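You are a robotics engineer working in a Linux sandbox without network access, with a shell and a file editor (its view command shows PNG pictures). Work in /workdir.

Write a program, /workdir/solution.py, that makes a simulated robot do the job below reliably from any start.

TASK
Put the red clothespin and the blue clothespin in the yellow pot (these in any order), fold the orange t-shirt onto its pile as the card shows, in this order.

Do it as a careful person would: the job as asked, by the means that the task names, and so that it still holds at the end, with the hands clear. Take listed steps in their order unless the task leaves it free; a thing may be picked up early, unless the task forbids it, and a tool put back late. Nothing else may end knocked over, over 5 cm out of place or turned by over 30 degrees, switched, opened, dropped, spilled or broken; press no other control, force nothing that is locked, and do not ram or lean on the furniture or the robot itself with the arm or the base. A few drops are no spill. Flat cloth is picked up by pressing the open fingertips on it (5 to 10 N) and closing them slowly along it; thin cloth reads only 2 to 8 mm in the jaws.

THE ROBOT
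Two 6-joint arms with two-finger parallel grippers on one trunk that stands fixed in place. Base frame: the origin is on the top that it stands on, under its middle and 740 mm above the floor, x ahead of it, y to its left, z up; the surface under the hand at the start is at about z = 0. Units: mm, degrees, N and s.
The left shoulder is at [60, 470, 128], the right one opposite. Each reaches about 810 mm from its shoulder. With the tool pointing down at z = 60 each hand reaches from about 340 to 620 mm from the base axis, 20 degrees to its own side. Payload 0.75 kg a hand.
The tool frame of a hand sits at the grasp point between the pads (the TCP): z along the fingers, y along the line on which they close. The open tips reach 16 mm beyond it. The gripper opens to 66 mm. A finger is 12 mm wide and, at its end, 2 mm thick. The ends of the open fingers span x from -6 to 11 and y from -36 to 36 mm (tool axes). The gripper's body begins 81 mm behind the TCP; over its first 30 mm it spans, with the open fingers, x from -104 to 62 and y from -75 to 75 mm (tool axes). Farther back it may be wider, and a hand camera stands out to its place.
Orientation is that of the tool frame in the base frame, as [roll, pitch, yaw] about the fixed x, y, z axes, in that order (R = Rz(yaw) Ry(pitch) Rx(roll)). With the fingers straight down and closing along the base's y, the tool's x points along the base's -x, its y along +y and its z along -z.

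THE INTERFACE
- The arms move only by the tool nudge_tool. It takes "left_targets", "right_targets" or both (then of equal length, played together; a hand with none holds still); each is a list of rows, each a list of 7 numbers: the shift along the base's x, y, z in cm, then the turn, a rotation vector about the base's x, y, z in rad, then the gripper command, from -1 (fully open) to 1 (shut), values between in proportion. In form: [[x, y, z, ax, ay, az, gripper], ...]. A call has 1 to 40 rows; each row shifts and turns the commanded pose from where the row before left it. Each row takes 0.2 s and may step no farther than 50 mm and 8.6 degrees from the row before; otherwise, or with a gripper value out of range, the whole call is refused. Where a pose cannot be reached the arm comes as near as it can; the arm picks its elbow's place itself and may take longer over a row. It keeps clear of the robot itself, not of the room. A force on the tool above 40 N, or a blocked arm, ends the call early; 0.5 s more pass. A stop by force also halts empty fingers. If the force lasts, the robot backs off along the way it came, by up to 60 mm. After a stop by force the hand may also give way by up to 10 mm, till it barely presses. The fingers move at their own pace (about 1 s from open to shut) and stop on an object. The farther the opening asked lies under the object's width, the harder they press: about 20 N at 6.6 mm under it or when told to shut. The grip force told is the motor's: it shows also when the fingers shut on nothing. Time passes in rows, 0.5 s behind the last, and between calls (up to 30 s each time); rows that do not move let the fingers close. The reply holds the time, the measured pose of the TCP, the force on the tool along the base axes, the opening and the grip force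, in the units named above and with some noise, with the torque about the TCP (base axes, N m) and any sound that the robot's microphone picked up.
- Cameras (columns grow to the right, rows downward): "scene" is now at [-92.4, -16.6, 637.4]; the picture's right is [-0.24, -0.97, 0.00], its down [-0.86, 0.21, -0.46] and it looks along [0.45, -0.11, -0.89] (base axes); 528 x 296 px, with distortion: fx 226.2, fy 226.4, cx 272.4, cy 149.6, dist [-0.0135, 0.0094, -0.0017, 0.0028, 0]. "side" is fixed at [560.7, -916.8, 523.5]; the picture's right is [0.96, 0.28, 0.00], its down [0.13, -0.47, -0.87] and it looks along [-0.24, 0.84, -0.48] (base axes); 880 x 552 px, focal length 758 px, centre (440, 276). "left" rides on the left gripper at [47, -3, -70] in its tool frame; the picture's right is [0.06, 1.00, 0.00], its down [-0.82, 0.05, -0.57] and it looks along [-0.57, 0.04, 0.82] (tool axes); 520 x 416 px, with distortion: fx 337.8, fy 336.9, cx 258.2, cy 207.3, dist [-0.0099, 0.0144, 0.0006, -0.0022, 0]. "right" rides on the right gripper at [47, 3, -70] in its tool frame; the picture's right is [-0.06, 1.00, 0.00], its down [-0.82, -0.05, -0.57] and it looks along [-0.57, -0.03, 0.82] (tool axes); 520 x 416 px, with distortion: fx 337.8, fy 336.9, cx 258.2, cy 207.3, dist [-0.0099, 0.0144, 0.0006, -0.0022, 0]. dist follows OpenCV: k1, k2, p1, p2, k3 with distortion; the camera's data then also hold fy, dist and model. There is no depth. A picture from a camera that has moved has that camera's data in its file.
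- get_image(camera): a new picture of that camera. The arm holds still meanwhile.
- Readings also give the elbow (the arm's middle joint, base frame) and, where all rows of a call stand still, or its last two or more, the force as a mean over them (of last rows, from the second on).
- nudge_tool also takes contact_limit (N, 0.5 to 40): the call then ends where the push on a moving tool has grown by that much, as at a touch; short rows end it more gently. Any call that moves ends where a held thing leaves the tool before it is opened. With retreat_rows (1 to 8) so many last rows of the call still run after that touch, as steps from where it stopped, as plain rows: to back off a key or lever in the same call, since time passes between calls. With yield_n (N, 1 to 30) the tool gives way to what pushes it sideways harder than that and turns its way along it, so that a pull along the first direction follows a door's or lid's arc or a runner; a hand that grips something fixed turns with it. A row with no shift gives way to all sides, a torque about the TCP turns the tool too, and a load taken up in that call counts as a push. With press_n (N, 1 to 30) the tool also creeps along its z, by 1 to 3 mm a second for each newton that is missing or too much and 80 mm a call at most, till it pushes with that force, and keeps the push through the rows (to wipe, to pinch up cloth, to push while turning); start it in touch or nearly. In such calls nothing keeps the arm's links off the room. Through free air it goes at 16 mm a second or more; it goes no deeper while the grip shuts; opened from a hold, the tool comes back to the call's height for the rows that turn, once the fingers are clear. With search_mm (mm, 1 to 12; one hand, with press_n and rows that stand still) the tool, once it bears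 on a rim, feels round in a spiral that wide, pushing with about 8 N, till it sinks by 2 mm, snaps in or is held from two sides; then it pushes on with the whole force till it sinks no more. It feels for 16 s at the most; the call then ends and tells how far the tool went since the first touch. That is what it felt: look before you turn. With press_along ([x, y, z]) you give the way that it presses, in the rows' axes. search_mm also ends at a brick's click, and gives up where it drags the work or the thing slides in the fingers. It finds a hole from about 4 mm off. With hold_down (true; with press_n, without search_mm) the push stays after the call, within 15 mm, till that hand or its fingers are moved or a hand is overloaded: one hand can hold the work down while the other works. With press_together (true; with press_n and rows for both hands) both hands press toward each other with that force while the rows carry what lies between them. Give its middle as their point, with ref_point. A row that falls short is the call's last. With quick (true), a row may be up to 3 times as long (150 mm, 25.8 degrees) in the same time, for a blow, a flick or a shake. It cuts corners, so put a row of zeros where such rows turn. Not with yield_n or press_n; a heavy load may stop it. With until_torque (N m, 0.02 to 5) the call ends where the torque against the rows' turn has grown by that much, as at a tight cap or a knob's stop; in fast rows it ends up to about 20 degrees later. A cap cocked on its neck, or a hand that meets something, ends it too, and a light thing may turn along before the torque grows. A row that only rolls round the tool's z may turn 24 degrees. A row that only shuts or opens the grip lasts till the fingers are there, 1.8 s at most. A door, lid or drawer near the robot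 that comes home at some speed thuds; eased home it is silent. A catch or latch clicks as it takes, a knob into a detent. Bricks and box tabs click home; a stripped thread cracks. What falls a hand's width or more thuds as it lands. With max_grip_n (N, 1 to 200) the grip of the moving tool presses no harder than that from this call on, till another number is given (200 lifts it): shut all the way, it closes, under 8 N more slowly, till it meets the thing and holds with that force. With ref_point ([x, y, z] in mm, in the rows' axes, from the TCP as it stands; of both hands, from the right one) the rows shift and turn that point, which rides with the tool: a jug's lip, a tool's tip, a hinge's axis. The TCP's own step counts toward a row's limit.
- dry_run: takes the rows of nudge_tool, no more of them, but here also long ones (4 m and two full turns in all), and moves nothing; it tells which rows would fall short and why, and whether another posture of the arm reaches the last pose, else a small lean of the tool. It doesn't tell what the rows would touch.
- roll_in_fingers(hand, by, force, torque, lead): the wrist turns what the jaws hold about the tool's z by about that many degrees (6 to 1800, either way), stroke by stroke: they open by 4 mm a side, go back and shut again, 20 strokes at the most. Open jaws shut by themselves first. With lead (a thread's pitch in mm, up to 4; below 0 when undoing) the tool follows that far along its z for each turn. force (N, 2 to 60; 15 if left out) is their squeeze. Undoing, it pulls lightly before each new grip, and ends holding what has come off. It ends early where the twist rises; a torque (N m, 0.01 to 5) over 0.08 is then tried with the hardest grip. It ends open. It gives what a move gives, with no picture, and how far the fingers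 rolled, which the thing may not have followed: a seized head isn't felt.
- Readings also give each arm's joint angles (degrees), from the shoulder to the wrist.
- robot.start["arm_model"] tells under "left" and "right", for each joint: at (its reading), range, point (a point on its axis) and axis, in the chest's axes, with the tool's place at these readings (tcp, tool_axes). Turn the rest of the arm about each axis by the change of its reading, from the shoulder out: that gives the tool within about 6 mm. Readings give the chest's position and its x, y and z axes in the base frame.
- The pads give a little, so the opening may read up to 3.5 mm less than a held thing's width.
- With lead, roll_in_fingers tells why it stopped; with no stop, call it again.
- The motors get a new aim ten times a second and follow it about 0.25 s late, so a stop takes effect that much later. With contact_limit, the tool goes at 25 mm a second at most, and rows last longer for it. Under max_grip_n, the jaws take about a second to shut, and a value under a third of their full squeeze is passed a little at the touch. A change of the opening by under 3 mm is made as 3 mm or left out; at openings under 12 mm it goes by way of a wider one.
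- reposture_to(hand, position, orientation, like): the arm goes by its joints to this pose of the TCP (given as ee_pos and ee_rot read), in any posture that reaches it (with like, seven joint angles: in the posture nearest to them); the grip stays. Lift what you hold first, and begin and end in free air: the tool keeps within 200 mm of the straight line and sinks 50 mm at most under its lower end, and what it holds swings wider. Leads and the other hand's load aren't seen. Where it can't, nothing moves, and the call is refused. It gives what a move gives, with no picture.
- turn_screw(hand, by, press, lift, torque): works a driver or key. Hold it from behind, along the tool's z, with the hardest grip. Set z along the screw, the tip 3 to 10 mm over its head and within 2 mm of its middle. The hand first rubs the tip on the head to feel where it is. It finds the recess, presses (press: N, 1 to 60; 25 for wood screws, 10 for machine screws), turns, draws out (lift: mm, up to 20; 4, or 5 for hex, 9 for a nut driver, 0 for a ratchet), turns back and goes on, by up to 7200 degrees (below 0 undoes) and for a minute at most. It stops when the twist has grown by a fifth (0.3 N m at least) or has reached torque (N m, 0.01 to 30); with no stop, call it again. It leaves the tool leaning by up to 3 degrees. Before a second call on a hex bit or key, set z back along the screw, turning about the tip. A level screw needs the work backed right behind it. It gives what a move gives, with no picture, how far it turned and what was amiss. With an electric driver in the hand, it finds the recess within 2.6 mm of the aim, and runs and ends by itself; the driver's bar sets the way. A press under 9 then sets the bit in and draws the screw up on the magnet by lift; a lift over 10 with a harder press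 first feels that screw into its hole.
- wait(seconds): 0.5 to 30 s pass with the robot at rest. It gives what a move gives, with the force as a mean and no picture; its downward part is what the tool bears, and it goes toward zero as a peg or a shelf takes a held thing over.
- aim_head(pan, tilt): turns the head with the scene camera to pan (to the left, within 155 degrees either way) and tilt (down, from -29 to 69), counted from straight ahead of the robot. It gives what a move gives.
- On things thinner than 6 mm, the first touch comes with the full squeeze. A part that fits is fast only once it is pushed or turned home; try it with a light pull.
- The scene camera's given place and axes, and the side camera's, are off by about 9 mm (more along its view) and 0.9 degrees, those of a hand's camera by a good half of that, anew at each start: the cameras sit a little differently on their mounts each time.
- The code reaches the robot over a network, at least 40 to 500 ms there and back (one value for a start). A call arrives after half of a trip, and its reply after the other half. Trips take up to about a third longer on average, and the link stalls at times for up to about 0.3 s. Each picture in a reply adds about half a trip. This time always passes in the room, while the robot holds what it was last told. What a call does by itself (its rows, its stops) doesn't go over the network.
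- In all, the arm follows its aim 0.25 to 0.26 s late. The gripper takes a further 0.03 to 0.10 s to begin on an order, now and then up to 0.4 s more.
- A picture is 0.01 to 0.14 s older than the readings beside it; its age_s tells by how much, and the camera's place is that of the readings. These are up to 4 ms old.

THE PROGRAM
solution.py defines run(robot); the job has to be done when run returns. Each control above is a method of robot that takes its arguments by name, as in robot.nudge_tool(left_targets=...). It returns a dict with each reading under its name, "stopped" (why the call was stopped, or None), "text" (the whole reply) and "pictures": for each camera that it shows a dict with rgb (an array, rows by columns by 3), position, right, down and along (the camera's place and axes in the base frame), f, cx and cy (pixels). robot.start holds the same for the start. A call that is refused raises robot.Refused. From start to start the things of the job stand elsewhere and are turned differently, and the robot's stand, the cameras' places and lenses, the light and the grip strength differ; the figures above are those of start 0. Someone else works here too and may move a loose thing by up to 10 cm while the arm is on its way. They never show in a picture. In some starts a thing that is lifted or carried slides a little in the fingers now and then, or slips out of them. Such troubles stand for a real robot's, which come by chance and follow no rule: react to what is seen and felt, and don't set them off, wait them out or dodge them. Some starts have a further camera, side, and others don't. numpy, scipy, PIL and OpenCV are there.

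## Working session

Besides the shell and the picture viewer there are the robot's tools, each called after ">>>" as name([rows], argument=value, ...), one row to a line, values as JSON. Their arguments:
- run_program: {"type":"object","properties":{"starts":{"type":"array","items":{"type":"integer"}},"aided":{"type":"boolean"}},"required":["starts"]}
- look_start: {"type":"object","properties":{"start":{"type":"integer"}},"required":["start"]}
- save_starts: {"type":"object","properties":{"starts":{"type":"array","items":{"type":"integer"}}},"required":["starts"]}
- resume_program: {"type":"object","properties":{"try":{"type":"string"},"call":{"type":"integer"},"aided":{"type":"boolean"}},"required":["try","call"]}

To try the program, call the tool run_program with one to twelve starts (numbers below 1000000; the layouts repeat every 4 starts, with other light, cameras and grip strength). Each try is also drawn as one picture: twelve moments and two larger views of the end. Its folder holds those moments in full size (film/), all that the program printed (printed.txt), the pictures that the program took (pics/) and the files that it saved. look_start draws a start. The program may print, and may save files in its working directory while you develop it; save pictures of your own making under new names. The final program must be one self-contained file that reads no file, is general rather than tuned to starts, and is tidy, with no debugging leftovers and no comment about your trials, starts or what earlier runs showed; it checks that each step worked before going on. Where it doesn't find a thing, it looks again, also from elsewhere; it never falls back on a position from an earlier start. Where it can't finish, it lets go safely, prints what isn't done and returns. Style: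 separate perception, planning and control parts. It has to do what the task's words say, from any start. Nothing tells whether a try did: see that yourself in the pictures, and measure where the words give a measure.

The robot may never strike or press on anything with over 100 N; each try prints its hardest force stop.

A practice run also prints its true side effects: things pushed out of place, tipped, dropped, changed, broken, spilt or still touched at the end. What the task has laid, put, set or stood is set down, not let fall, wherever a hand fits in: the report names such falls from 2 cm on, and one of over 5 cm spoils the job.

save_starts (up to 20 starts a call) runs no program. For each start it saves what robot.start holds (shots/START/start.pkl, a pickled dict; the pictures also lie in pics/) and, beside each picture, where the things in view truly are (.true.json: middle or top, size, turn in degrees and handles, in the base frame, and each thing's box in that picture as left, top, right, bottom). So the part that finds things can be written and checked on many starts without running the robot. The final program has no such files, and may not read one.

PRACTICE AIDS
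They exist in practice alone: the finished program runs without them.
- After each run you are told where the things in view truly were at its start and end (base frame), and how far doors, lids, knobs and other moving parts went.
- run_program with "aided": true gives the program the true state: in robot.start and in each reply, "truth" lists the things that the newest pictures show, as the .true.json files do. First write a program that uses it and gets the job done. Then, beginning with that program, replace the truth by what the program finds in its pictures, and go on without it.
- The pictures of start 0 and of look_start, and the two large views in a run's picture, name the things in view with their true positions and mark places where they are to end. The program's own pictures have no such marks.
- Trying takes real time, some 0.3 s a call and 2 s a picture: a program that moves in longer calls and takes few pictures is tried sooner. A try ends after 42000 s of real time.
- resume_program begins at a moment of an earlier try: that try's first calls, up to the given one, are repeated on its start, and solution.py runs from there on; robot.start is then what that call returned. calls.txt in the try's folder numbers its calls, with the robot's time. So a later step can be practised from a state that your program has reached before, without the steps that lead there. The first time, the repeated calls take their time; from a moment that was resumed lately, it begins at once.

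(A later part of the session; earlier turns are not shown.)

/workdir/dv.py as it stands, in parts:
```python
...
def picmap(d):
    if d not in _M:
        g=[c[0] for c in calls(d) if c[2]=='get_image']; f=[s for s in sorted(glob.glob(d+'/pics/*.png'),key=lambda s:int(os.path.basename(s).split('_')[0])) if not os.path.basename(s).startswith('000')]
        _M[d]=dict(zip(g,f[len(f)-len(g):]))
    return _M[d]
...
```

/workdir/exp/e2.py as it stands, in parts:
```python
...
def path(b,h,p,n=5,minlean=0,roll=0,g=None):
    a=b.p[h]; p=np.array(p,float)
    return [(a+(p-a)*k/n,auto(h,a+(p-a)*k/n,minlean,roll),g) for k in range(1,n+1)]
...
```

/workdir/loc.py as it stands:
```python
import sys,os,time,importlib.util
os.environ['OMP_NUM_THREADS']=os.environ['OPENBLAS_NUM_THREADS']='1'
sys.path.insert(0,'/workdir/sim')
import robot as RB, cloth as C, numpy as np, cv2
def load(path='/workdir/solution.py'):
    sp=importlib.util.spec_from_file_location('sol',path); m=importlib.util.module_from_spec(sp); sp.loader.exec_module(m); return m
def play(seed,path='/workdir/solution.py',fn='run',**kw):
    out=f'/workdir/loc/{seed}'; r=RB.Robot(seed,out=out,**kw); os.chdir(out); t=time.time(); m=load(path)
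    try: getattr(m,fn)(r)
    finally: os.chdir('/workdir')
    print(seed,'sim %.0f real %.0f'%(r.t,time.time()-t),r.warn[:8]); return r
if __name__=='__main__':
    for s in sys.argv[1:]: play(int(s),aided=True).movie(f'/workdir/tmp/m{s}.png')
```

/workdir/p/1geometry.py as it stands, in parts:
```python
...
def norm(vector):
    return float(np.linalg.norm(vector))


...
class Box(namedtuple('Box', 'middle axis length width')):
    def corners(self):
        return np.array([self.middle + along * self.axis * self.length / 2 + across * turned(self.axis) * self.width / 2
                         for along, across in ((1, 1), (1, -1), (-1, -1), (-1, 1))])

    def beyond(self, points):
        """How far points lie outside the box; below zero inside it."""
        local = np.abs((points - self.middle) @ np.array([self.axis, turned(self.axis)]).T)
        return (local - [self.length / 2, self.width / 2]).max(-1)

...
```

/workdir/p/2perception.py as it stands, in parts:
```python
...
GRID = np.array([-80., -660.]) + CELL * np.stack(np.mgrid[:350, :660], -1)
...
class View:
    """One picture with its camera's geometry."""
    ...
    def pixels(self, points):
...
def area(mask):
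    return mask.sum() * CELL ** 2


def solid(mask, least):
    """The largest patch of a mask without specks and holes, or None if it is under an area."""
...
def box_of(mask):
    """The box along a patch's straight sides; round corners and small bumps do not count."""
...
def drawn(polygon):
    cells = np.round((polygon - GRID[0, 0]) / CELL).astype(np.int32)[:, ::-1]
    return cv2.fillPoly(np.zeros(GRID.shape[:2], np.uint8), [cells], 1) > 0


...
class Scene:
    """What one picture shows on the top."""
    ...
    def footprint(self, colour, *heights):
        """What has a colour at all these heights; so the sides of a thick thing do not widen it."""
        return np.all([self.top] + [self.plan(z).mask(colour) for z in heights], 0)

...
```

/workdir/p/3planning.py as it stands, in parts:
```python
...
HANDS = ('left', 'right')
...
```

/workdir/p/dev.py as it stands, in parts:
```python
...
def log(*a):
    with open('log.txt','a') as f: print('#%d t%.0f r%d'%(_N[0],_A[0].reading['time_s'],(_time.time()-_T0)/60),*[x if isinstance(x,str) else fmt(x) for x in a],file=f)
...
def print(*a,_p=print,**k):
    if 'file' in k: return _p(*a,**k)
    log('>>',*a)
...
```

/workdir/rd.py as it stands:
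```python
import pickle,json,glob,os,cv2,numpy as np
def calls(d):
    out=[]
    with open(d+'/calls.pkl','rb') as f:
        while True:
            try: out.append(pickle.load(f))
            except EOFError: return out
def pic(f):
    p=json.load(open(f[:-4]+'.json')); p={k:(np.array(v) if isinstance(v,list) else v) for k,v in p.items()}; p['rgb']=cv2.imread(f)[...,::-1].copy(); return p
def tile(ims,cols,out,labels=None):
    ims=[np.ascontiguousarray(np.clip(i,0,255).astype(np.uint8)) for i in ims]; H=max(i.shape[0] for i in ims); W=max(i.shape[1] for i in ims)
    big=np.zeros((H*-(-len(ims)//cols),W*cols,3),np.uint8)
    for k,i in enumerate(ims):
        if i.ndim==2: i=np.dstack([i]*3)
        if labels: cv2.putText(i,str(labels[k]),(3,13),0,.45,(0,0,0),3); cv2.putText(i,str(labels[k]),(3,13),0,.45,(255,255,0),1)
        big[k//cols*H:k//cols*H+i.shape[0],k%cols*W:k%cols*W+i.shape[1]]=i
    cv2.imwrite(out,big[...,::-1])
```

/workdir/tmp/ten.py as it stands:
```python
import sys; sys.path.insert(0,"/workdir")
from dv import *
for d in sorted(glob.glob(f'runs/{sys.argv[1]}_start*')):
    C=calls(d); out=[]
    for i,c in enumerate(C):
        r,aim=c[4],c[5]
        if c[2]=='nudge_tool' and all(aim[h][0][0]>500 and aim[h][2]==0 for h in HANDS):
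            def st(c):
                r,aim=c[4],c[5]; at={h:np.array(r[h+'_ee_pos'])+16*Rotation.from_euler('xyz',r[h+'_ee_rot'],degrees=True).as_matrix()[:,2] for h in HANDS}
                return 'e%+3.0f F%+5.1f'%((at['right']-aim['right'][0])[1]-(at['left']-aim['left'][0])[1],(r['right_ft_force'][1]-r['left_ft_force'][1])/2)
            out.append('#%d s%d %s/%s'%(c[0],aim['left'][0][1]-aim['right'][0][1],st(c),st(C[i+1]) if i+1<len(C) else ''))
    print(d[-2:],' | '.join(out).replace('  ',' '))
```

View /workdir/tmp/b.png

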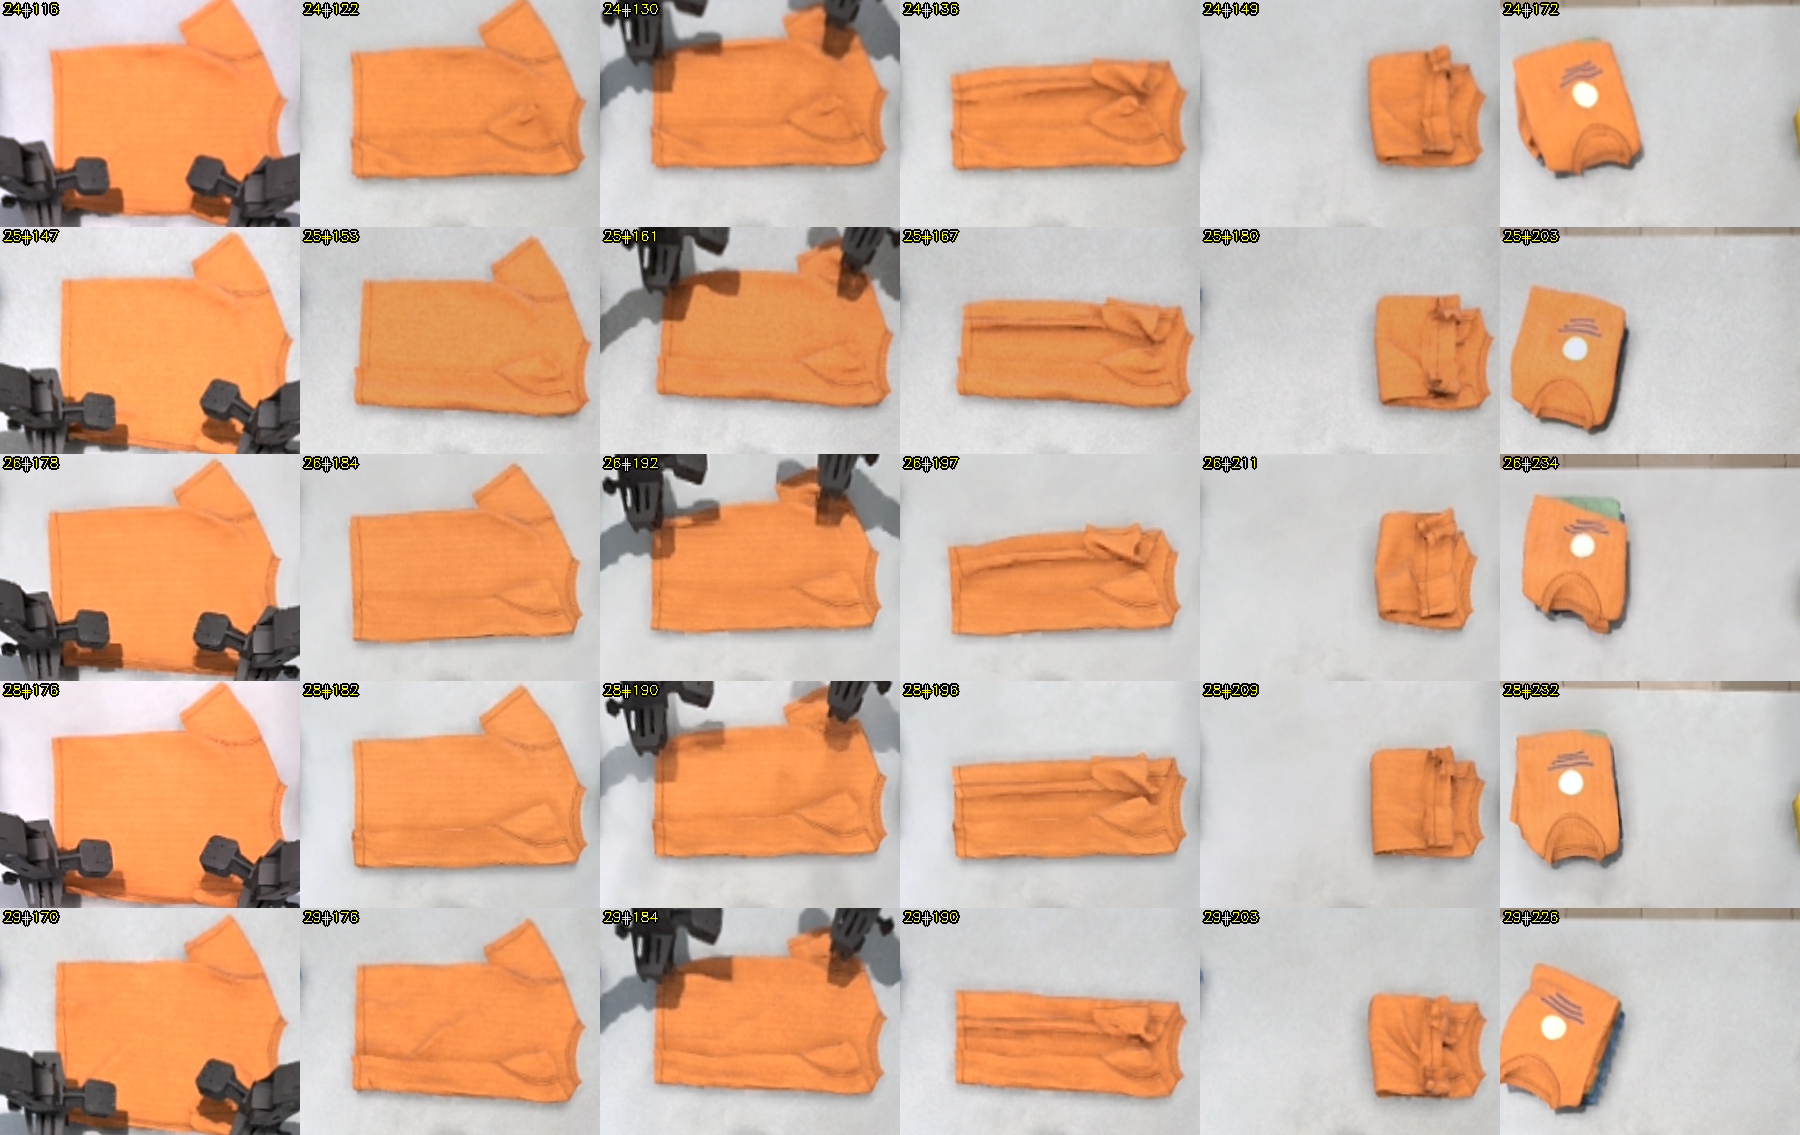

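View /workdir/tmp/a.png

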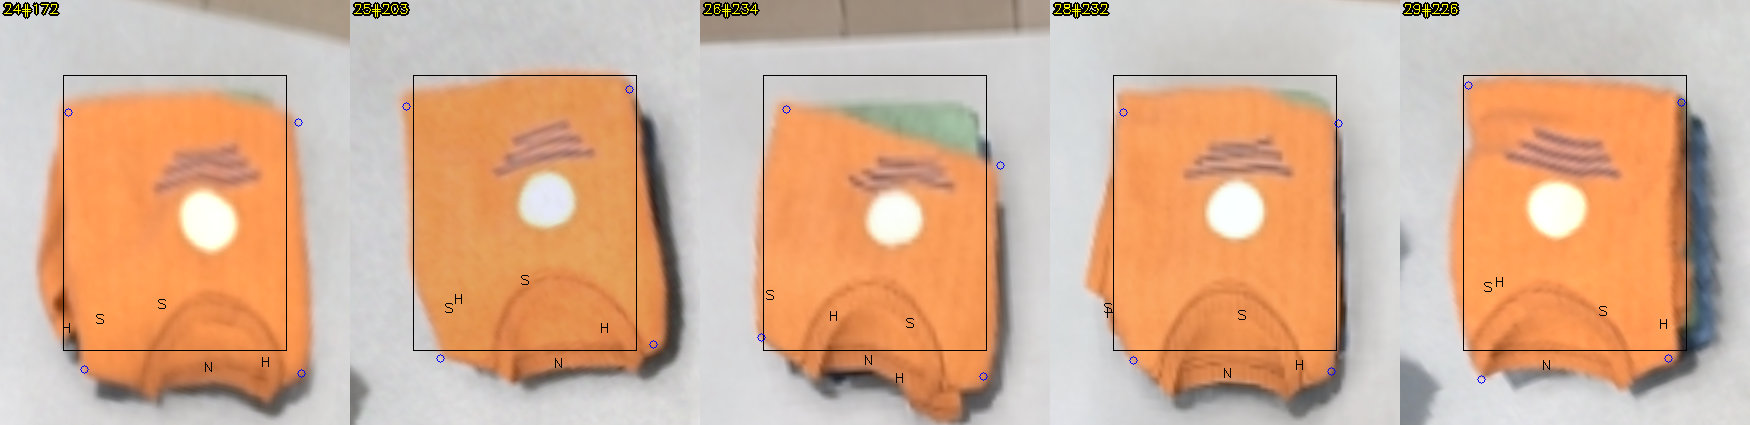

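```bash
cd /workdir; cat > tmp/t1.py <<'E'
import sys; sys.path.insert(0,'/workdir')
from dv import *
for st in (28,25):
    C=calls(f'runs/022_start{st}'); T={}
    for c in C:
        for t in c[4].get('truth') or []: T[t['name']]=t
    for k in T:
        if 'shirt' in k: print(st,T[k])
E
./py tmp/t1.py; ls runs/022_start28; cat runs/022_start28/printed.txt | tail; sed -n '/wrinkles/,$p' runs/022_start28/log.txt | cut -c1-220
```

```text
28 {'name': 'orange t-shirt', 'centre': [293.0, 408.0, 56.0], 'corners': [[398.0, 481.0, 50.0], [200.0, 485.0, 42.0], [181.0, 327.0, 40.0], [378.0, 310.0, 53.0]], 'top_z': 79.0, 'own_corners': [[188.0, 353.0, 40.0], [238.0, 501.0, 43.0], [243.0, 503.0, 64.0], [230.0, 396.0, 61.0]], 'lies_open': 0.27, 'neck': [185.0, 411.0, 30.0]}
28 {'name': 'folded green t-shirt', 'centre': [312.0, 404.0, 31.0], 'size': [189.0, 229.0, 21.0], 'yaw': 86.0, 'tilt': 0, 'foot_top_z': [21.0, 42.0]}
28 {'name': 'folded blue t-shirt', 'centre': [302.0, 405.0, 10.0], 'size': [189.0, 229.0, 21.0], 'yaw': 85.0, 'tilt': 0, 'foot_top_z': [-2.0, 22.0]}
25 {'name': 'orange t-shirt', 'centre': [321.0, 417.0, 57.0], 'corners': [[433.0, 488.0, 60.0], [232.0, 517.0, 53.0], [198.0, 349.0, 37.0], [398.0, 313.0, 51.0]], 'top_z': 79.0, 'own_corners': [[220.0, 384.0, 43.0], [274.0, 491.0, 44.0], [269.0, 499.0, 58.0], [274.0, 434.0, 70.0]], 'lies_open': 0.28, 'neck': [204.0, 427.0, 34.0]}
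25 {'name': 'folded green t-shirt', 'centre': [326.0, 421.0, 31.0], 'size': [189.0, 229.0, 21.0], 'yaw': 74.0, 'tilt': 0, 'foot_top_z': [21.0, 42.0]}
25 {'name': 'folded blue t-shirt', 'centre': [315.0, 421.0, 10.0], 'size': [189.0, 229.0, 21.0], 'yaw': 74.0, 'tilt': 0, 'foot_top_z': [-2.0, 22.0]}
calls.pkl
calls.txt
cam.pkl
film
film.png
log.txt
pics
printed.txt
solution.py
#148 t202 r33 wrinkles 14.1
#148 t202 r33 let go l [95,185,11] e[-3,3,-5] L1 g2.7 | r [72,-161,13] e[4,-3,-3] L0 g2.0
#151 t208 r34 fit 946 o[204,215] up-83 s0.997 mask136384 T[[80,201],[329,215],[468,-82],[118,-135],[238,-196]] open 0.86 top 33
#151 t208 r34 pinch {l:G([347,208] y-83 g44) r:G([422,-113] y76 g44)}
#155 t216 r35 pinched True l [345,206,2] e[0,0,0] L0 g2.4 | r [418,-108,2] e[0,0,0] L0 g2.4
#162 t226 r39 fit 641 o[237,212] up-89 s1.034 mask127084 T[[368,209],[95,191],[100,-170],[473,-120],[229,-219]] open 0.91 top 29
#162 t226 r39 flat True ([-134,25] [-164,355]) 1.0 1.0 1.0 1.0
#162 t226 r39 print True
#162 t226 r39 let go l [99,185,10] e[1,3,-6] L1 g2.4 | r [71,-157,14] e[3,-5,-2] L0 g2.4
#165 t236 r41 fit 981 o[235,208] up-88 s1.029 mask144724 T[[368,209],[90,192],[106,-171],[473,-120],[231,-220]] open 0.93 top 33
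#165 t236 r41 pinch {l:G([382,196] y-88 g44) r:G([431,-148] y71 g44)}
#169 t245 r43 pinched True l [381,193,2] e[0,0,0] L0 g2.0 | r [428,-144,2] e[0,0,0] L0 g2.4
#176 t255 r47 fit 770 o[234,196] up-87 s1.031 mask129764 T[[95,195],[372,197],[484,-130],[100,-176],[245,-231]] open 0.92 top 30
#176 t255 r47 flat True ([-130,7] [-171,350]) 1.0 1.0 1.0 1.0
#176 t255 r47 print False
#176 t255 r47 wrinkles 2.9
#179 t260 r48 let go l [195,188,16] e[-5,5,-5] L30 g2.0 | r [238,-167,16] e[0,-8,-6] L30 g2.0
#183 t264 r49 fit 908 o[229,196] up-88 s1.024 mask110620 T[[199,198],[369,197],[481,-130],[227,-170],[245,-233]] open 0.75 top 25
#183 t264 r49 strip [[4,4,4,8,8],[70,70,71,117,145]] [229,196] -89 T[[199,198],[369,197],[481,-130],[227,-170],[245,-233]] open 0.75 top 25
#183 t264 r49 pinch {l:G([370,185] y-88 g44) r:G([424,-158] y71 g44)}
#187 t273 r50 pinched True l [369,181,2] e[0,0,0] L0 g3.4 | r [425,-155,2] e[0,0,0] L0 g2.7
#190 t273 r51 strip [[24,26,24,27,27],[81,86,87,127,153]] [229,196] -89 T[[219,197],[368,194],[478,-147],[247,-170],[264,-233]] open 0.70 top 24
#193 t278 r53 let go l [308,181,11] e[-1,3,-10] L29 g3.1 | r [293,-163,14] e[-1,-3,-3] L29 g2.7
#197 t283 r54 strip [[-2,1,-3,0,-1],[3,2,1,1,-2]] [252,197] -88 T[[217,197],[288,193],[341,-168],[244,-169],[264,-233]] open 0.51 top 34
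#197 t283 r54 strip [[-3,0,-3,1,0],[2,1,0,1,-1]] [254,197] -88 T[[217,197],[288,193],[341,-168],[244,-169],[264,-233]] open 0.51 top 34
#197 t283 r54 pinch {l:G([180,172] y-88 g50) r:G([328,177] y91 g50)}
#201 t292 r57 pinched True l [182,171,4] e[0,0,0] L8 g3.1 | r [325,184,11] e[0,0,0] L46 g2.7
#206 t299 r61 let go l [189,-139,24] e[4,6,-22] L14 g3.1 | r [338,-138,26] e[-6,-6,-18] L9 g2.7
#210 t304 r63 misfit box([274,-128] -89 205x202) (24 10) T[[238,-120],[316,-147],[341,-172],[245,-167],[262,-232]] open 0.26 top 63
#212 t304 r63 pile box([310,411] -1 213x176) ([298,400,-2] [288,399,-5])
#217 t319 r64 push (left [315,503] [0,-1] [-15,-249])
#218 t319 r64 pile box([296,174] 3 213x176) ([287,169,2] [275,162,1])
#219 t319 r64 pinch {l:G([334,-33] y0 g54) r:G([210,-35] y0 g54)}
#223 t329 r66 pinched True l [332,-38,10] e[0,0,0] L27 g4.8 | r [208,-35,13] e[0,0,0] L27 g5.4
#229 t339 r72 let go l [368,241,57] e[-8,1,-7] L45 g4.8 | r [369,121,60] e[-13,5,-4] L58 g4.1
#232 t345 r74 misfit box([282,174] 5 235x188) (22 14) T[[184,102],[212,256],[216,258],[220,151],[173,159]] open 0.27 top 79
#232 t345 r74 on pile box([296,174] 3 213x176) beyond 30
#234 t345 r74 pile box([293,177] 5 213x176) ([300,172,5] [288,163,4])
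#239 t357 r75 push (right [287,83] [0,1] [6,87])
#240 t357 r75 pile box([290,279] -6 213x176) ([296,265,2] [284,259,1])
#243 t364 r77   !! stopped in row 9 (left hand): the force on the tool passed its limit at 40 N (the readings are from after the stop); the commanded pose is now the measured one [] l [283,249,18] e[10,93,6] L29 g66.0
#243 t364 r77 >> trouble: stopped in row 9 (left hand): the force 
#243 t364 r77 RECOVER l [283,249,18] e[0,0,0] L29 g66.0
#246 t368 r77 pile box([305,372] -5 213x176) ([309,362,2] [297,358,1])
#251 t377 r78 push (left [294,280] [0,1] [4,40])
#252 t377 r78 pile box([310,430] -6 213x176) ([314,411,-7] [304,414,-8])
#257 t388 r79 push (left [312,523] [0,-1] [0,-19])
#258 t388 r79 pile box([310,430] -10 213x176) ([312,405,-3] [302,405,-4])
#263 t399 r80 push (left [316,523] [0,-1] [-1,-18])
#264 t399 r80 pile box([309,423] -4 213x176) ([312,404,-4] [302,405,-5])
#264 t399 r80 >> Not done: the red clothespin is not in the pot
```

```bash
cd /workdir; grep -h '!!' runs/02[12]_start*/log.txt | cut -d' ' -f4- | cut -c1-110 | sed 's/[0-9]\+/N/g' | sort | uniq -c | sort -rn | head -20; cat > tmp/t1.py <<'E'
import sys; sys.path.insert(0,'/workdir')
from dv import *
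for d in sorted(glob.glob('runs/02[12]_start*')):
    C=calls(d); last={}
    for c in C:
        for t in c[4].get('truth') or []:
            n=t['name']
            if n=='orange t-shirt': continue
            p=np.array(t['centre'])
            if n in last and norm(p-last[n][0])>15:
                near=min(norm(np.array(c[4][h+'_ee_pos'])-p) for h in HANDS) if 'left_ee_pos' in c[4] else -1
                if 'pin' in n and c[0]>45 or n in('pot','folding card') or ('folded' in n and c[0]<100) or ('pin' in n and p[2]<11 and last[n][0][2]<11 and norm(p-last[n][0])<110): print(d[5:],n,last[n][1],'->',c[0],last[n][0],p,round(near))
            last[n]=(p,c[0])
E
./py tmp/t1.py | head -40; sed -n '/misfit/,$p' runs/022_start32/log.txt | cut -c1-200 | head -30;  sed -n '/misfit/,$p' runs/022_start34/log.txt | cut -c1-200 | head -20
```

```text
      2   !! None [('right', 'row N (row N: joint N at its end (N is at the shoulder); short by N.N mm and N.N degree
      2   !! None [('left ', "row N (row N: the arm would meet the robot's body; short by N.N mm and N.N degrees)")] 
      2   !! None [('left ', "row N (row N: the arm would meet the robot's body; short by N.N mm and N.N degrees)")]
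      2   !! None [('left ', "row N (row N: the arm would meet the robot's body; short by N.N mm and N.N degrees)")
      1   !! stopped in row N (left hand): the held thing left the tool; the commanded pose is now the measured one []
      1   !! stopped in row N (left hand): the force on the tool passed its limit at N N (the readings are from after
      1   !! stopped in row N (left hand): the force on the tool passed its limit at N N (the readings are from afte
      1   !! None [('left ', 'row N (row N: the arm would meet the other arm; short by N.N mm and N.N degrees)')] l [
#163 t257 r65 misfit box([275,-127] -92 202x209) (31 23) T[[246,-118],[328,-132],[341,-173],[246,-164],[253,-227]] open 0.26 top 56
#165 t257 r65 pile box([306,412] -1 212x176) ([298,400,-2] [288,399,-5])
#170 t272 r66 push (left [310,505] [0,-1] [-11,-250])
#171 t272 r66 pile box([296,171] 3 212x176) ([290,166,3] [277,160,1])
#172 t272 r66 pinch {l:G([339,-37] y-2 g54) r:G([215,-33] y-2 g54)}
#184 t298 r82 pinched False l [339,-39,8] e[0,0,-1] L27 g4.6 | r [216,-32,4] e[0,0,0] L27 g0.0
#186 t298 r82 >> trouble: the fingers found no cloth
#186 t298 r82 RECOVER l [339,-39,8] e[0,0,-1] L27 g4.6 | r [216,-32,4] e[0,0,0] L27 g0.0
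#187 t303 r85 let go l [251,18,28] e[31,18,-12] L2 g3.9 | r [200,-165,44] e[-20,15,4] L0 g0.0
#190 t307 r86 pile box([297,171] 3 212x176) ([290,166,3] [277,160,1])
#195 t318 r92 push (right [293,79] [0,1] [4,91])
#196 t318 r92 pile box([303,270] 0 212x176) ([295,263,-1] [285,259,-2])
#201 t329 r98 push (left [301,178] [0,1] [4,142])
#202 t329 r98 pile box([304,429] 0 212x176) ([295,416,-1] [285,415,-3])
#203 t329 r98 fit -299 o[-15,83] up46 s0.996 mask41112 T[[234,211],[299,231],[345,207],[258,169],[294,117]] open 0.26 top 57
#204 t334 r99 let go l [244,161,34] e[-2,1,-6] L0 g0.0
#206 t338 r100 pinch {l:G([379,255] y-77 g50)}
#217 t356 r109 pinched False l [369,253,0] e[0,0,0] L0 g0.0
#218 t356 r109 >> trouble: the fingers found no cloth
#218 t356 r109 RECOVER l [369,253,0] e[0,0,0] L0 g0.0
#221 t361 r109 let go l [233,35,43] e[13,5,3] L1 g0.0
#224 t366 r109 fit -261 o[-16,86] up45 s0.993 mask41028 T[[235,211],[317,239],[343,203],[258,169],[292,115]] open 0.26 top 53
#225 t370 r110 let go l [258,167,41] e[12,7,1] L1 g0.0
#227 t373 r110 pinch {l:G([363,243] y-87 g50)}
#231 t381 r113 pinched True l [366,242,1] e[0,0,0] L2 g1.5
#233 t383 r114   !! stopped in row 4 (left hand): the held thing left the tool; the commanded pose is now the measured one [] l [360,235,102] e[-6,-7,101] L2 g0.0
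#233 t383 r114 >> trouble: stopped in row 4 (left hand): the held t
#233 t383 r114 RECOVER l [360,235,102] e[0,0,0] L2 g0.0
#236 t388 r114 let go l [222,30,44] e[2,0,4] L0 g0.0
#239 t392 r114 fit -291 o[375,244] up178 s1.002 mask41452 T[[237,215],[332,246],[342,201],[258,168],[292,115]] open 0.26 top 49
#175 t267 r67 misfit box([317,-115] -84 192x233) (56 15) T[[253,-108],[373,-128],[374,-154],[298,-160],[284,-221]] open 0.28 top 59
#175 t267 r67 >> trouble: the hem did not fold up squarely
#175 t267 r67 RECOVER 
#178 t270 r67 fit -276 o[51,-207] up43 s1.005 mask44256 T[[253,-108],[373,-128],[374,-154],[298,-160],[284,-221]] open 0.28 top 59
#179 t274 r68 let go r [296,-84,29] e[4,-8,-11] L1 g0.0
#181 t278 r69 pinch {l:G([427,-108] y-81 g50)}
#193 t304 r79 pinched False l [422,-118,6] e[0,0,0] L34 g0.0
#194 t304 r79 >> trouble: the fingers found no cloth
#194 t304 r79 RECOVER l [422,-118,6] e[0,0,0] L34 g0.0
#197 t309 r82 let go l [224,37,26] e[4,7,-14] L1 g0.0
#200 t314 r82 fit -244 o[76,31] up-48 s0.984 mask43024 T[[282,-109],[400,-134],[396,-161],[319,-163],[300,-223]] open 0.27 top 55
#201 t318 r83 let go r [297,-84,30] e[3,-2,-10] L1 g0.0
#203 t322 r84 pinch {l:G([447,-56] y-77 g50)}
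#215 t343 r96 pinched True l [448,-66,5] e[0,0,0] L25 g1.7
#218 t346 r98 hang 424 l [378,-67,508] e[8,-2,-32] L82 g1.7 T[[405,-28],[378,-122],[424,-85],[321,-104],[421,-38]] open 0.13 top 509
#219 t350 r100 let go l [164,196,40] e[-1,6,-5] L1 g1.7
#222 t354 r102 pinch {r:G([272,-1] y48 g50)}
#226 t363 r105 pinched True r [267,3,3] e[0,0,0] L0 g1.7
#229 t367 r107 hang 518 r [376,65,519] e[6,0,-21] L83 g1.7 T[[380,174],[356,68],[396,82],[377,71],[376,149]] open 0.13 top 520
#231 t370 r108 pinch {l:G([399,68] y-41 g50)}Traceback (most recent call last):
  File "/workdir/tmp/t1.py", line 9, in <module>
    p=np.array(t['centre'])
               ~^^^^^^^^^^
KeyError: 'centre'
```

```bash
cd /workdir; ./py ten.py 022 | cut -c1-170; cat pin.py; ./py pin.py 022 | cut -c1-200
```

```text
24 86 H0N4 slack 346/245 F 2.0 6.7  taut 457/345 F 5.1 -2.3  d 6.1  end 414 fit 674
25 81 H0S2 slack 343/246 F -3.7 6.8  taut 454/345 F 6.9 1.2  d 8.1  end 400 fit 596
25 103 H0S2 slack 348/249 F -0.2 2.6  taut 454/345 F 3.3 -2.7  d 4.4  end 431 fit 915
26 91 N4H0 slack 345/256 F -7.6 6.4  taut 452/345 F 4.6 0.6  d 9.0  end 394 fit -165
26 114 H1S3 slack 346/211 F 0.1 -2.2  taut 457/345 F 0.7 1.8  d -1.8  end 458 fit 883
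27 86 H1S2 slack 344/237 F -10.7 6.4  taut 418/345 F 2.9 -12.6  d 16.4  end 349 fit 2
27 109 S3S2 slack 350/236 F -10.8 3.1  taut 453/345 F 11.1 -7.7  d 16.4  end 352 fit 403
27 132 H0S2 slack 345/256 F -5.9 6.3  taut 452/345 F 9.4 -4.9  d 13.3  end 365 fit 370
27 155 S3H1 slack 345/242 F -6.6 1.9  taut 453/345 F 7.0 -7.3  d 11.4  end 375 fit 371
27 178 S2H0 slack 341/205 F -7.1 2.4  taut 449/345 F 7.3 -6.8  d 11.8  end 373 fit 552
28 132 H0N4 slack 344/215 F -3.3 2.7  taut 448/345 F 3.7 1.1  d 4.3  end 428 fit 667
29 86 H0N4 slack 347/241 F -6.3 1.7  taut 446/345 F 2.9 -7.3  d 9.1  end 395 fit 107
29 109 H1S2 slack 346/190 F -7.3 5.7  taut 425/345 F 0.9 -11.2  d 12.5  end 373 fit 584
29 140 H1S3 slack 347/163 F -3.0 1.6  taut 449/345 F 7.3 -2.3  d 7.1  end 406 fit 734
30 87 N4H0 slack 346/171 F -6.1 4.5  taut 448/345 F 8.2 -0.1  d 9.4  end 387 fit 395
30 110 H1S3 slack 344/271 F -7.6 0.7  taut 455/345 F -2.2 -3.9  d 4.9  end 425 fit 885
30 187 S2S3 slack 347/203 F -1.4 4.4  taut 447/345 F 2.8 -3.0  d 5.8  end 415 fit 588
30 210 H1S3 slack 347/216 F -8.7 3.5  taut 459/345 F 1.3 0.8  d 6.3  end 413 fit 869
31 86 H1N4 slack 341/273 F -1.4 6.9  taut 424/345 F 14.1 -3.9  d 13.2  end 366 fit 340
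31 109 S3S2 slack 348/212 F 1.6 6.5  taut 452/345 F 0.3 0.7  d 2.3  end 449 fit 685
31 132 H0S2 slack 343/263 F -1.9 -3.2  taut 455/345 F 8.7 4.6  d 1.3  end 457 fit 995
31 168 H1S3 slack 347/154 F -6.0 -1.3  taut 458/345 F 9.8 1.7  d 6.5  end 411 fit 582
32 86 H0S2 slack 341/275 F -5.1 2.1  taut 452/345 F 6.1 2.2  d 5.5  end 419 fit 855
33 88 H1H0 slack 342/236 F 3.3 7.2  taut 419/345 F 5.5 -12.5  d 11.0  end 376 fit 563
33 111 H0S2 slack 342/236 F -6.5 2.1  taut 452/345 F 8.0 -8.8  d 12.7  end 367 fit 390
33 133 S3S2 slack 344/239 F -7.6 6.5  taut 454/345 F -1.1 -7.2  d 10.0  end 384 fit 466
33 156 H0S2 slack 343/276 F -2.0 7.5  taut 453/345 F 3.8 -8.3  d 10.9  end 378 fit 558
33 179 H1S3 slack 347/258 F -5.6 8.6  taut 454/345 F 6.9 -9.1  d 15.1  end 355 fit 518
33 216 H1S3 slack 347/270 F -6.2 7.7  taut 448/345 F 7.3 -4.3  d 12.8  end 366 fit 626
33 255 S3S2 slack 344/237 F 0.0 6.2  taut 451/345 F 6.6 -7.8  d 10.3  end 383 fit 457
34 85 N4H0 slack 345/193 F -0.3 4.3  taut 446/345 F 8.9 -0.5  d 7.0  end 408 fit 134
34 108 H1S3 slack 342/275 F -1.6 2.7  taut 452/345 F 7.7 -0.8  d 6.4  end 411 fit 782
34 240 S2S3 slack 344/254 F -2.9 9.0  taut 453/345 F -1.5 0.8  d 4.9  end 431 fit 778
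35 85 H1S2 slack 348/142 F -7.0 -1.1  taut 436/345 F 7.5 -1.7  d 7.6  end 401 fit 948
from dv import *
run=sys.argv[1]; rows=[]
for d in sorted(glob.glob(f'runs/{run}_start*')):
    C=calls(d)
    for i,c in enumerate(C):
        kw=c[3]
        if 'press_n' in kw:
            for h in HANDS:
                t=kw.get(h+'_targets')
                if t and t[-1][6]==1:
                    r0,r1,r2=C[i-2][4],C[i-1][4],c[4]
                    if h+'_ee_pos' not in r0: continue
                    R=Rotation.from_euler('xyz',r1[h+'_ee_rot'],degrees=True).as_matrix(); z=lambda r:r[h+'_ee_pos'][2]+16*R[2,2]
                    rows.append((r2[h+'_finger_gap'],d[-2:],c[0],h[0],np.round(r1[h+'_ee_pos'][:2]).astype(int).tolist(),'g%d n%.1f'%(r1[h+'_finger_gap'],kw['press_n']),'z %.0f %.1f %.1f'%(z(r0),z(r1),z(r2)),'F %.0f %.0f %.0f'%tuple(r[h+'_ft_force'][2] for r in (r0,r1,r2)),'L%d roll%.0f'%(np.degrees(np.arccos(-R[2,2])),np.degrees(R[2,1]))))
g=np.array([r[0] for r in rows]); print(len(g),np.histogram(g,[0,.6,1.5,2.1,2.5,2.9,3.3,4,5,9])[0])
for r in rows:
    if r[0]<.6: print(*r)
print()
for r in rows[::12]: print(*r)
214 [22  1 25 51 32 30 25 16 12]
0.0 26 139 r [405, -120] g44 n7.0 z 11 3.7 2.0 F -1 6 10 L0 roll0
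0.0 29 122 r [461, -66] g54 n8.5 z 14 7.4 0.3 F -1 3 12 L0 roll0
0.0 30 69 l [338, 58] g49 n7.0 z 21 5.5 4.0 F 3 5 9 L0 roll0
0.0 30 169 l [417, -106] g50 n7.0 z 11 5.1 4.8 F -0 4 8 L31 roll-0
0.0 31 177 r [449, 81] g44 n7.0 z 7 5.7 2.5 F -1 3 6 L30 roll-0
0.0 32 176 r [210, -26] g53 n7.0 z 29 17.9 8.6 F 0 4 9 L27 roll-20
0.0 32 180 r [209, -27] g64 n8.5 z 27 15.3 4.4 F -1 2 11 L26 roll-20
0.0 32 184 r [210, -27] g65 n10.0 z 28 13.9 4.3 F 0 9 12 L27 roll-20
0.0 32 210 l [378, 256] g50 n7.0 z 14 2.0 0.0 F 1 4 6 L0 roll0
0.0 32 213 l [380, 254] g60 n8.5 z 20 3.1 0.0 F 3 7 8 L0 roll0
0.0 32 217 l [381, 256] g66 n10.0 z 15 0.7 -0.2 F 0 13 10 L0 roll1
0.0 34 185 l [428, -102] g50 n7.0 z 12 4.8 4.4 F 1 5 10 L32 roll0
0.0 34 189 l [427, -102] g60 n8.5 z 9 6.2 5.4 F 1 8 10 L33 roll0
0.0 34 193 l [430, -101] g65 n10.0 z 7 6.5 5.8 F 3 9 11 L33 roll1
0.0 34 207 l [450, -52] g50 n7.0 z 6 4.4 4.6 F 0 8 7 L22 roll0
0.0 34 211 l [451, -52] g59 n8.5 z 8 7.0 4.7 F 1 8 3 L24 roll1
0.0 35 215 l [451, 515] g50 n7.0 z 15 1.2 0.1 F 2 4 8 L0 roll0
0.0 35 219 l [454, 517] g60 n8.5 z 12 2.9 0.0 F -1 6 3 L2 roll-2
0.0 35 223 l [455, 515] g65 n10.0 z 13 4.5 0.2 F -0 8 9 L1 roll-2
0.0 35 243 l [449, 514] g50 n7.0 z 19 2.4 0.3 F 2 2 4 L0 roll1
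0.0 35 246 l [455, 513] g59 n8.5 z 17 1.6 0.2 F 2 8 3 L0 roll-0
0.0 35 250 l [455, 517] g65 n10.0 z 12 2.7 0.0 F -0 6 2 L2 roll-2

2.0 24 72 l [329, -91] g50 n7.0 z 15 5.1 2.8 F 0 3 10 L13 roll-2
3.4 25 68 l [285, -6] g50 n7.0 z 18 7.0 6.0 F 2 7 9 L1 roll-0
4.3 25 172 l [196, 169] g49 n7.0 z 18 7.8 5.3 F -0 3 9 L7 roll8
3.6 26 143 r [404, -119] g54 n8.5 z 14 3.6 2.5 F 1 8 11 L0 roll-0
2.3 27 81 r [341, -52] g49 n7.0 z 14 5.7 5.5 F 2 9 9 L0 roll0
2.4 28 127 r [349, -27] g50 n7.0 z 19 4.9 4.4 F 3 5 10 L0 roll0
5.4 28 223 r [204, -30] g54 n7.0 z 29 18.0 12.6 F -1 2 9 L27 roll-20
2.1 29 163 r [393, -98] g44 n7.0 z 13 2.0 1.2 F 0 3 11 L0 roll-0
2.5 30 121 l [152, 234] g49 n7.0 z 3 2.6 2.9 F 8 8 10 L0 roll1
2.2 30 221 r [462, 54] g43 n7.0 z 13 12.7 11.3 F 9 10 8 L28 roll-0
1.9 31 163 r [409, 28] g49 n7.0 z 5 3.3 3.1 F -1 5 9 L10 roll-0
1.8 32 72 l [310, -75] g49 n7.0 z 17 7.4 2.7 F 1 3 9 L8 roll-0
4.6 32 176 l [344, -32] g54 n7.0 z 28 17.0 9.0 F 1 3 8 L26 roll-18
2.2 33 106 l [395, 48] g49 n7.0 z 11 6.3 5.3 F -0 8 10 L0 roll-0
2.4 33 225 r [428, -6] g44 n7.0 z 7 0.7 1.4 F -0 5 6 L4 roll-0
2.7 34 133 r [416, -122] g44 n7.0 z 13 3.5 2.3 F 1 5 9 L1 roll0
2.9 34 235 l [401, 68] g49 n7.0 z 13 3.5 3.0 F 0 5 10 L1 roll0
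3.2 35 154 l [194, 175] g50 n7.0 z 18 6.3 3.8 F 0 3 8 L7 roll8
```

```bash
cd /workdir; sed -i "s/if n=='orange t-shirt': continue/if n=='orange t-shirt' or 'centre' not in t: continue/" tmp/t1.py; ./py tmp/t1.py | head -40; cat rd.py; cat tmp/l3.py >/dev/null; ls sim; cat l2.sh; grep -h ' pin \| in pot ' runs/022_start2[4-7]/log.txt | cut -c1-200
```

```text
022_start24 red clothespin 47 -> 48 [ 393. -394.    9.] [ 389. -395.   59.] 13
022_start24 red clothespin 48 -> 49 [ 389. -395.   59.] [ 269. -362.   73.] 13
022_start24 red clothespin 51 -> 52 [ 266. -359.   71.] [ 266. -357.   21.] 13
022_start25 red clothespin 45 -> 46 [ 404. -385.   57.] [ 262. -401.   69.] 13
022_start25 red clothespin 48 -> 49 [ 259. -402.   67.] [ 258. -402.   32.] 6
022_start25 blue clothespin 48 -> 49 [ 268. -372.   30.] [ 264. -367.   13.] 44
022_start25 red clothespin 50 -> 51 [ 258. -401.   28.] [ 253. -403.   13.] 85
022_start26 red clothespin 47 -> 48 [ 405. -373.    9.] [ 401. -375.   59.] 12
022_start26 red clothespin 48 -> 49 [ 401. -375.   59.] [ 265. -378.   73.] 15
022_start26 red clothespin 51 -> 52 [ 261. -377.   70.] [ 260. -375.   24.] 14
022_start27 red clothespin 47 -> 48 [ 345. -361.    9.] [ 341. -362.   60.] 9
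022_start27 red clothespin 48 -> 49 [ 341. -362.   60.] [ 181. -309.   76.] 10
022_start27 red clothespin 51 -> 52 [ 180. -308.   71.] [ 180. -307.   22.] 10
022_start28 red clothespin 47 -> 48 [ 394. -390.    9.] [ 390. -391.   61.] 10
022_start28 red clothespin 48 -> 49 [ 390. -391.   61.] [ 272. -352.   75.] 10
022_start28 red clothespin 51 -> 52 [ 272. -353.   73.] [ 271. -352.   22.] 10
022_start29 red clothespin 47 -> 48 [ 408. -384.    9.] [ 403. -384.   61.] 8
022_start29 red clothespin 48 -> 49 [ 403. -384.   61.] [ 252. -397.   76.] 8
022_start29 red clothespin 51 -> 52 [ 247. -395.   71.] [ 246. -397.   21.] 8
022_start30 red clothespin 45 -> 46 [ 405. -372.    9.] [ 402. -375.   56.] 16
022_start30 red clothespin 46 -> 47 [ 402. -375.   56.] [ 274. -381.   68.] 17
022_start30 red clothespin 49 -> 50 [ 272. -380.   67.] [ 269. -378.   31.] 9
022_start31 red clothespin 47 -> 48 [ 344. -362.    9.] [ 342. -361.   60.] 9
022_start31 red clothespin 48 -> 49 [ 342. -361.   60.] [ 185. -310.   78.] 9
022_start31 red clothespin 51 -> 52 [ 182. -308.   72.] [ 182. -306.   19.] 9
022_start32 red clothespin 47 -> 48 [ 395. -383.    9.] [ 390. -385.   58.] 10
022_start32 red clothespin 48 -> 49 [ 390. -385.   58.] [ 273. -356.   74.] 10
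022_start32 red clothespin 51 -> 52 [ 271. -357.   72.] [ 271. -355.   24.] 10
022_start33 red clothespin 47 -> 48 [ 406. -387.    9.] [ 403. -387.   59.] 8
022_start33 red clothespin 48 -> 49 [ 403. -387.   59.] [ 247. -398.   75.] 9
022_start33 red clothespin 51 -> 52 [ 244. -396.   72.] [ 245. -395.   22.] 9
022_start34 red clothespin 47 -> 48 [ 405. -376.    9.] [ 402. -379.   57.] 9
022_start34 red clothespin 48 -> 49 [ 402. -379.   57.] [ 259. -377.   75.] 12
022_start34 red clothespin 51 -> 52 [ 258. -378.   72.] [ 256. -375.   20.] 10
022_start35 red clothespin 47 -> 48 [ 345. -363.    9.] [ 343. -363.   60.] 9
022_start35 red clothespin 48 -> 49 [ 343. -363.   60.] [ 177. -312.   73.] 12
022_start35 red clothespin 51 -> 52 [ 175. -309.   71.] [ 173. -308.   22.] 11
import pickle,json,glob,os,cv2,numpy as np
def calls(d):
    out=[]
    with open(d+'/calls.pkl','rb') as f:
        while True:
            try: out.append(pickle.load(f))
            except EOFError: return out
def pic(f):
    p=json.load(open(f[:-4]+'.json')); p={k:(np.array(v) if isinstance(v,list) else v) for k,v in p.items()}; p['rgb']=cv2.imread(f)[...,::-1].copy(); return p
def tile(ims,cols,out,labels=None):
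    ims=[np.ascontiguousarray(np.clip(i,0,255).astype(np.uint8)) for i in ims]; H=max(i.shape[0] for i in ims); W=max(i.shape[1] for i in ims)
    big=np.zeros((H*-(-len(ims)//cols),W*cols,3),np.uint8)
    for k,i in enumerate(ims):
        if i.ndim==2: i=np.dstack([i]*3)
        if labels: cv2.putText(i,str(labels[k]),(3,13),0,.45,(0,0,0),3); cv2.putText(i,str(labels[k]),(3,13),0,.45,(255,255,0),1)
        big[k//cols*H:k//cols*H+i.shape[0],k%cols*W:k%cols*W+i.shape[1]]=i
    cv2.imwrite(out,big[...,::-1])
cloth.py
jit.py
mesh.py
render.py
robot.py
#!/bin/bash
# l2.sh kind seedA seedB : two local runs side by side
cd /workdir; (timeout 560 ./py tmp/l1.py $1 $2 > tmp/o$2.txt 2>&1) & timeout 560 ./py tmp/l1.py $1 $3 > tmp/o$3.txt 2>&1; wait; tail -n 4 tmp/o$2.txt tmp/o$3.txt | cut -c1-600
#26 t29 r1 pin blue box([407,-345] 178 78x20) (2 1) r [396,-338,1] e[-1,-3,-3] L0 g13.3
#38 t43 r1 in pot blue True box([272,-341] 11 112x113) ([259,-334,20] [261,-326,13])
#47 t53 r2 pin red box([414,-401] 164 77x19) (-13 2) r [401,-396,2] e[-2,-1,-1] L0 g13.0
#59 t67 r2 in pot red True box([272,-341] 11 111x112) ([259,-334,20] [266,-356,13])
#25 t29 r1 pin blue box([398,-334] 178 80x22) (5 3) r [379,-331,3] e[-3,1,0] L0 g14.8
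#37 t46 r1 in pot blue True box([260,-388] 71 110x112) ([252,-377,20] [268,-372,30])
#44 t54 r2 pin red box([422,-393] 164 80x18) (-11 5) r [400,-386,5] e[-4,1,-2] L0 g14.8
#56 t70 r2 in pot red True box([260,-388] 70 110x110) ([253,-378,20] [253,-403,13])
#26 t28 r0 pin blue box([390,-308] 171 78x19) (-15 3) r [378,-308,3] e[-2,-1,0] L0 g14.6
#38 t41 r1 in pot blue True box([255,-354] 80 108x109) ([252,-357,20] [265,-342,13])
#47 t50 r1 pin red box([407,-368] -173 80x25) (4 2) r [398,-371,2] e[-3,0,-1] L0 g14.6
#59 t64 r2 in pot red False box([254,-354] 81 108x107) ([252,-357,20] [261,-374,13])
#65 t72 r3 in pot red True box([236,-351] 81 108x70) ([252,-357,20] [261,-374,13])
#26 t31 r1 pin blue box([341,-276] 168 71x16) (-14 0) r [334,-281,0] e[-2,-1,-1] L0 g13.8
#38 t46 r1 in pot blue True box([184,-297] 83 110x110) ([180,-294,20] [180,-276,13])
#47 t56 r2 pin red box([351,-361] -168 79x24) (12 1) r [344,-363,1] e[-3,0,0] L0 g14.0
#59 t72 r3 in pot red True box([183,-297] 83 110x110) ([180,-294,20] [180,-309,13])
```

```bash
cd /workdir; cat > tmp/t1.py <<'E'
import sys; sys.path.insert(0,'/workdir')
from dv import *
ims=[];lab=[]
def hull(mask):
    return drawn(cv2.convexHull(GRID[mask].astype(np.float32))[:,0])
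for st in range(24,36):
    d=f'runs/022_start{st}'; pm=picmap(d)
    n1=[int(l.split()[0][1:]) for l in open(d+'/log.txt') if ' in pot red' in l][0]
    n=max(k for k,f in pm.items() if k<=n1 and 'scene' not in f)
    s=Scene(View(pic(pm[n])),520.); o=[solid(s.footprint('yellow',z),4000) for z in (4,38)]
    b=box_of(hull(o[0])&hull(o[1])); out=[]
    for c in ('red','blue'):
        m=s.footprint(c,38)&(b.beyond(GRID)<25); out.append((int(area(m)),round(float(np.percentile(b.beyond(GRID[m]),99))) if m.any() else None))
    print(st,n,b.middle.round(),round(b.length),round(b.width),out,s.white.round())
    im=s.view.rgb.copy(); cv2.polylines(im,[s.view.pixels(np.insert(b.corners(),2,38,1)).astype('i4')],True,(0,0,0)); ims.append(cv2.resize(im,None,fx=.7,fy=.7)); lab.append(st)
tile(ims,4,'tmp/a.png',lab)
E
./py tmp/t1.py
```

```text
24 58 [ 264. -337.] 118 119 [(560, -24), (628, -22)] [215. 206. 185.]
25 55 [ 247. -383.] 109 107 [(428, -17), (504, -17)] [189. 193. 183.]
26 58 [ 247. -339.] 114 114 [(544, -15), (612, -15)] [191. 196. 192.]
27 58 [ 179. -305.] 109 108 [(508, -22), (528, -23)] [178. 182. 180.]
28 58 [ 259. -325.] 111 111 [(516, -18), (548, -16)] [181. 183. 177.]
29 58 [ 250. -384.] 114 113 [(540, -23), (520, -22)] [182. 183. 172.]
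30 56 [ 245. -337.] 121 119 [(752, 0), (836, -9)] [201. 196. 185.]
31 58 [ 179. -300.] 116 116 [(564, -23), (560, -25)] [226. 230. 219.]
32 58 [ 264. -323.] 112 113 [(540, -18), (588, -15)] [156. 172. 174.]
33 58 [ 249. -385.] 114 113 [(540, -22), (548, -23)] [209. 210. 195.]
34 58 [ 245. -342.] 116 115 [(532, -20), (608, -15)] [200. 203. 188.]
35 58 [ 178. -307.] 111 110 [(524, -19), (512, -18)] [201. 210. 203.]
```

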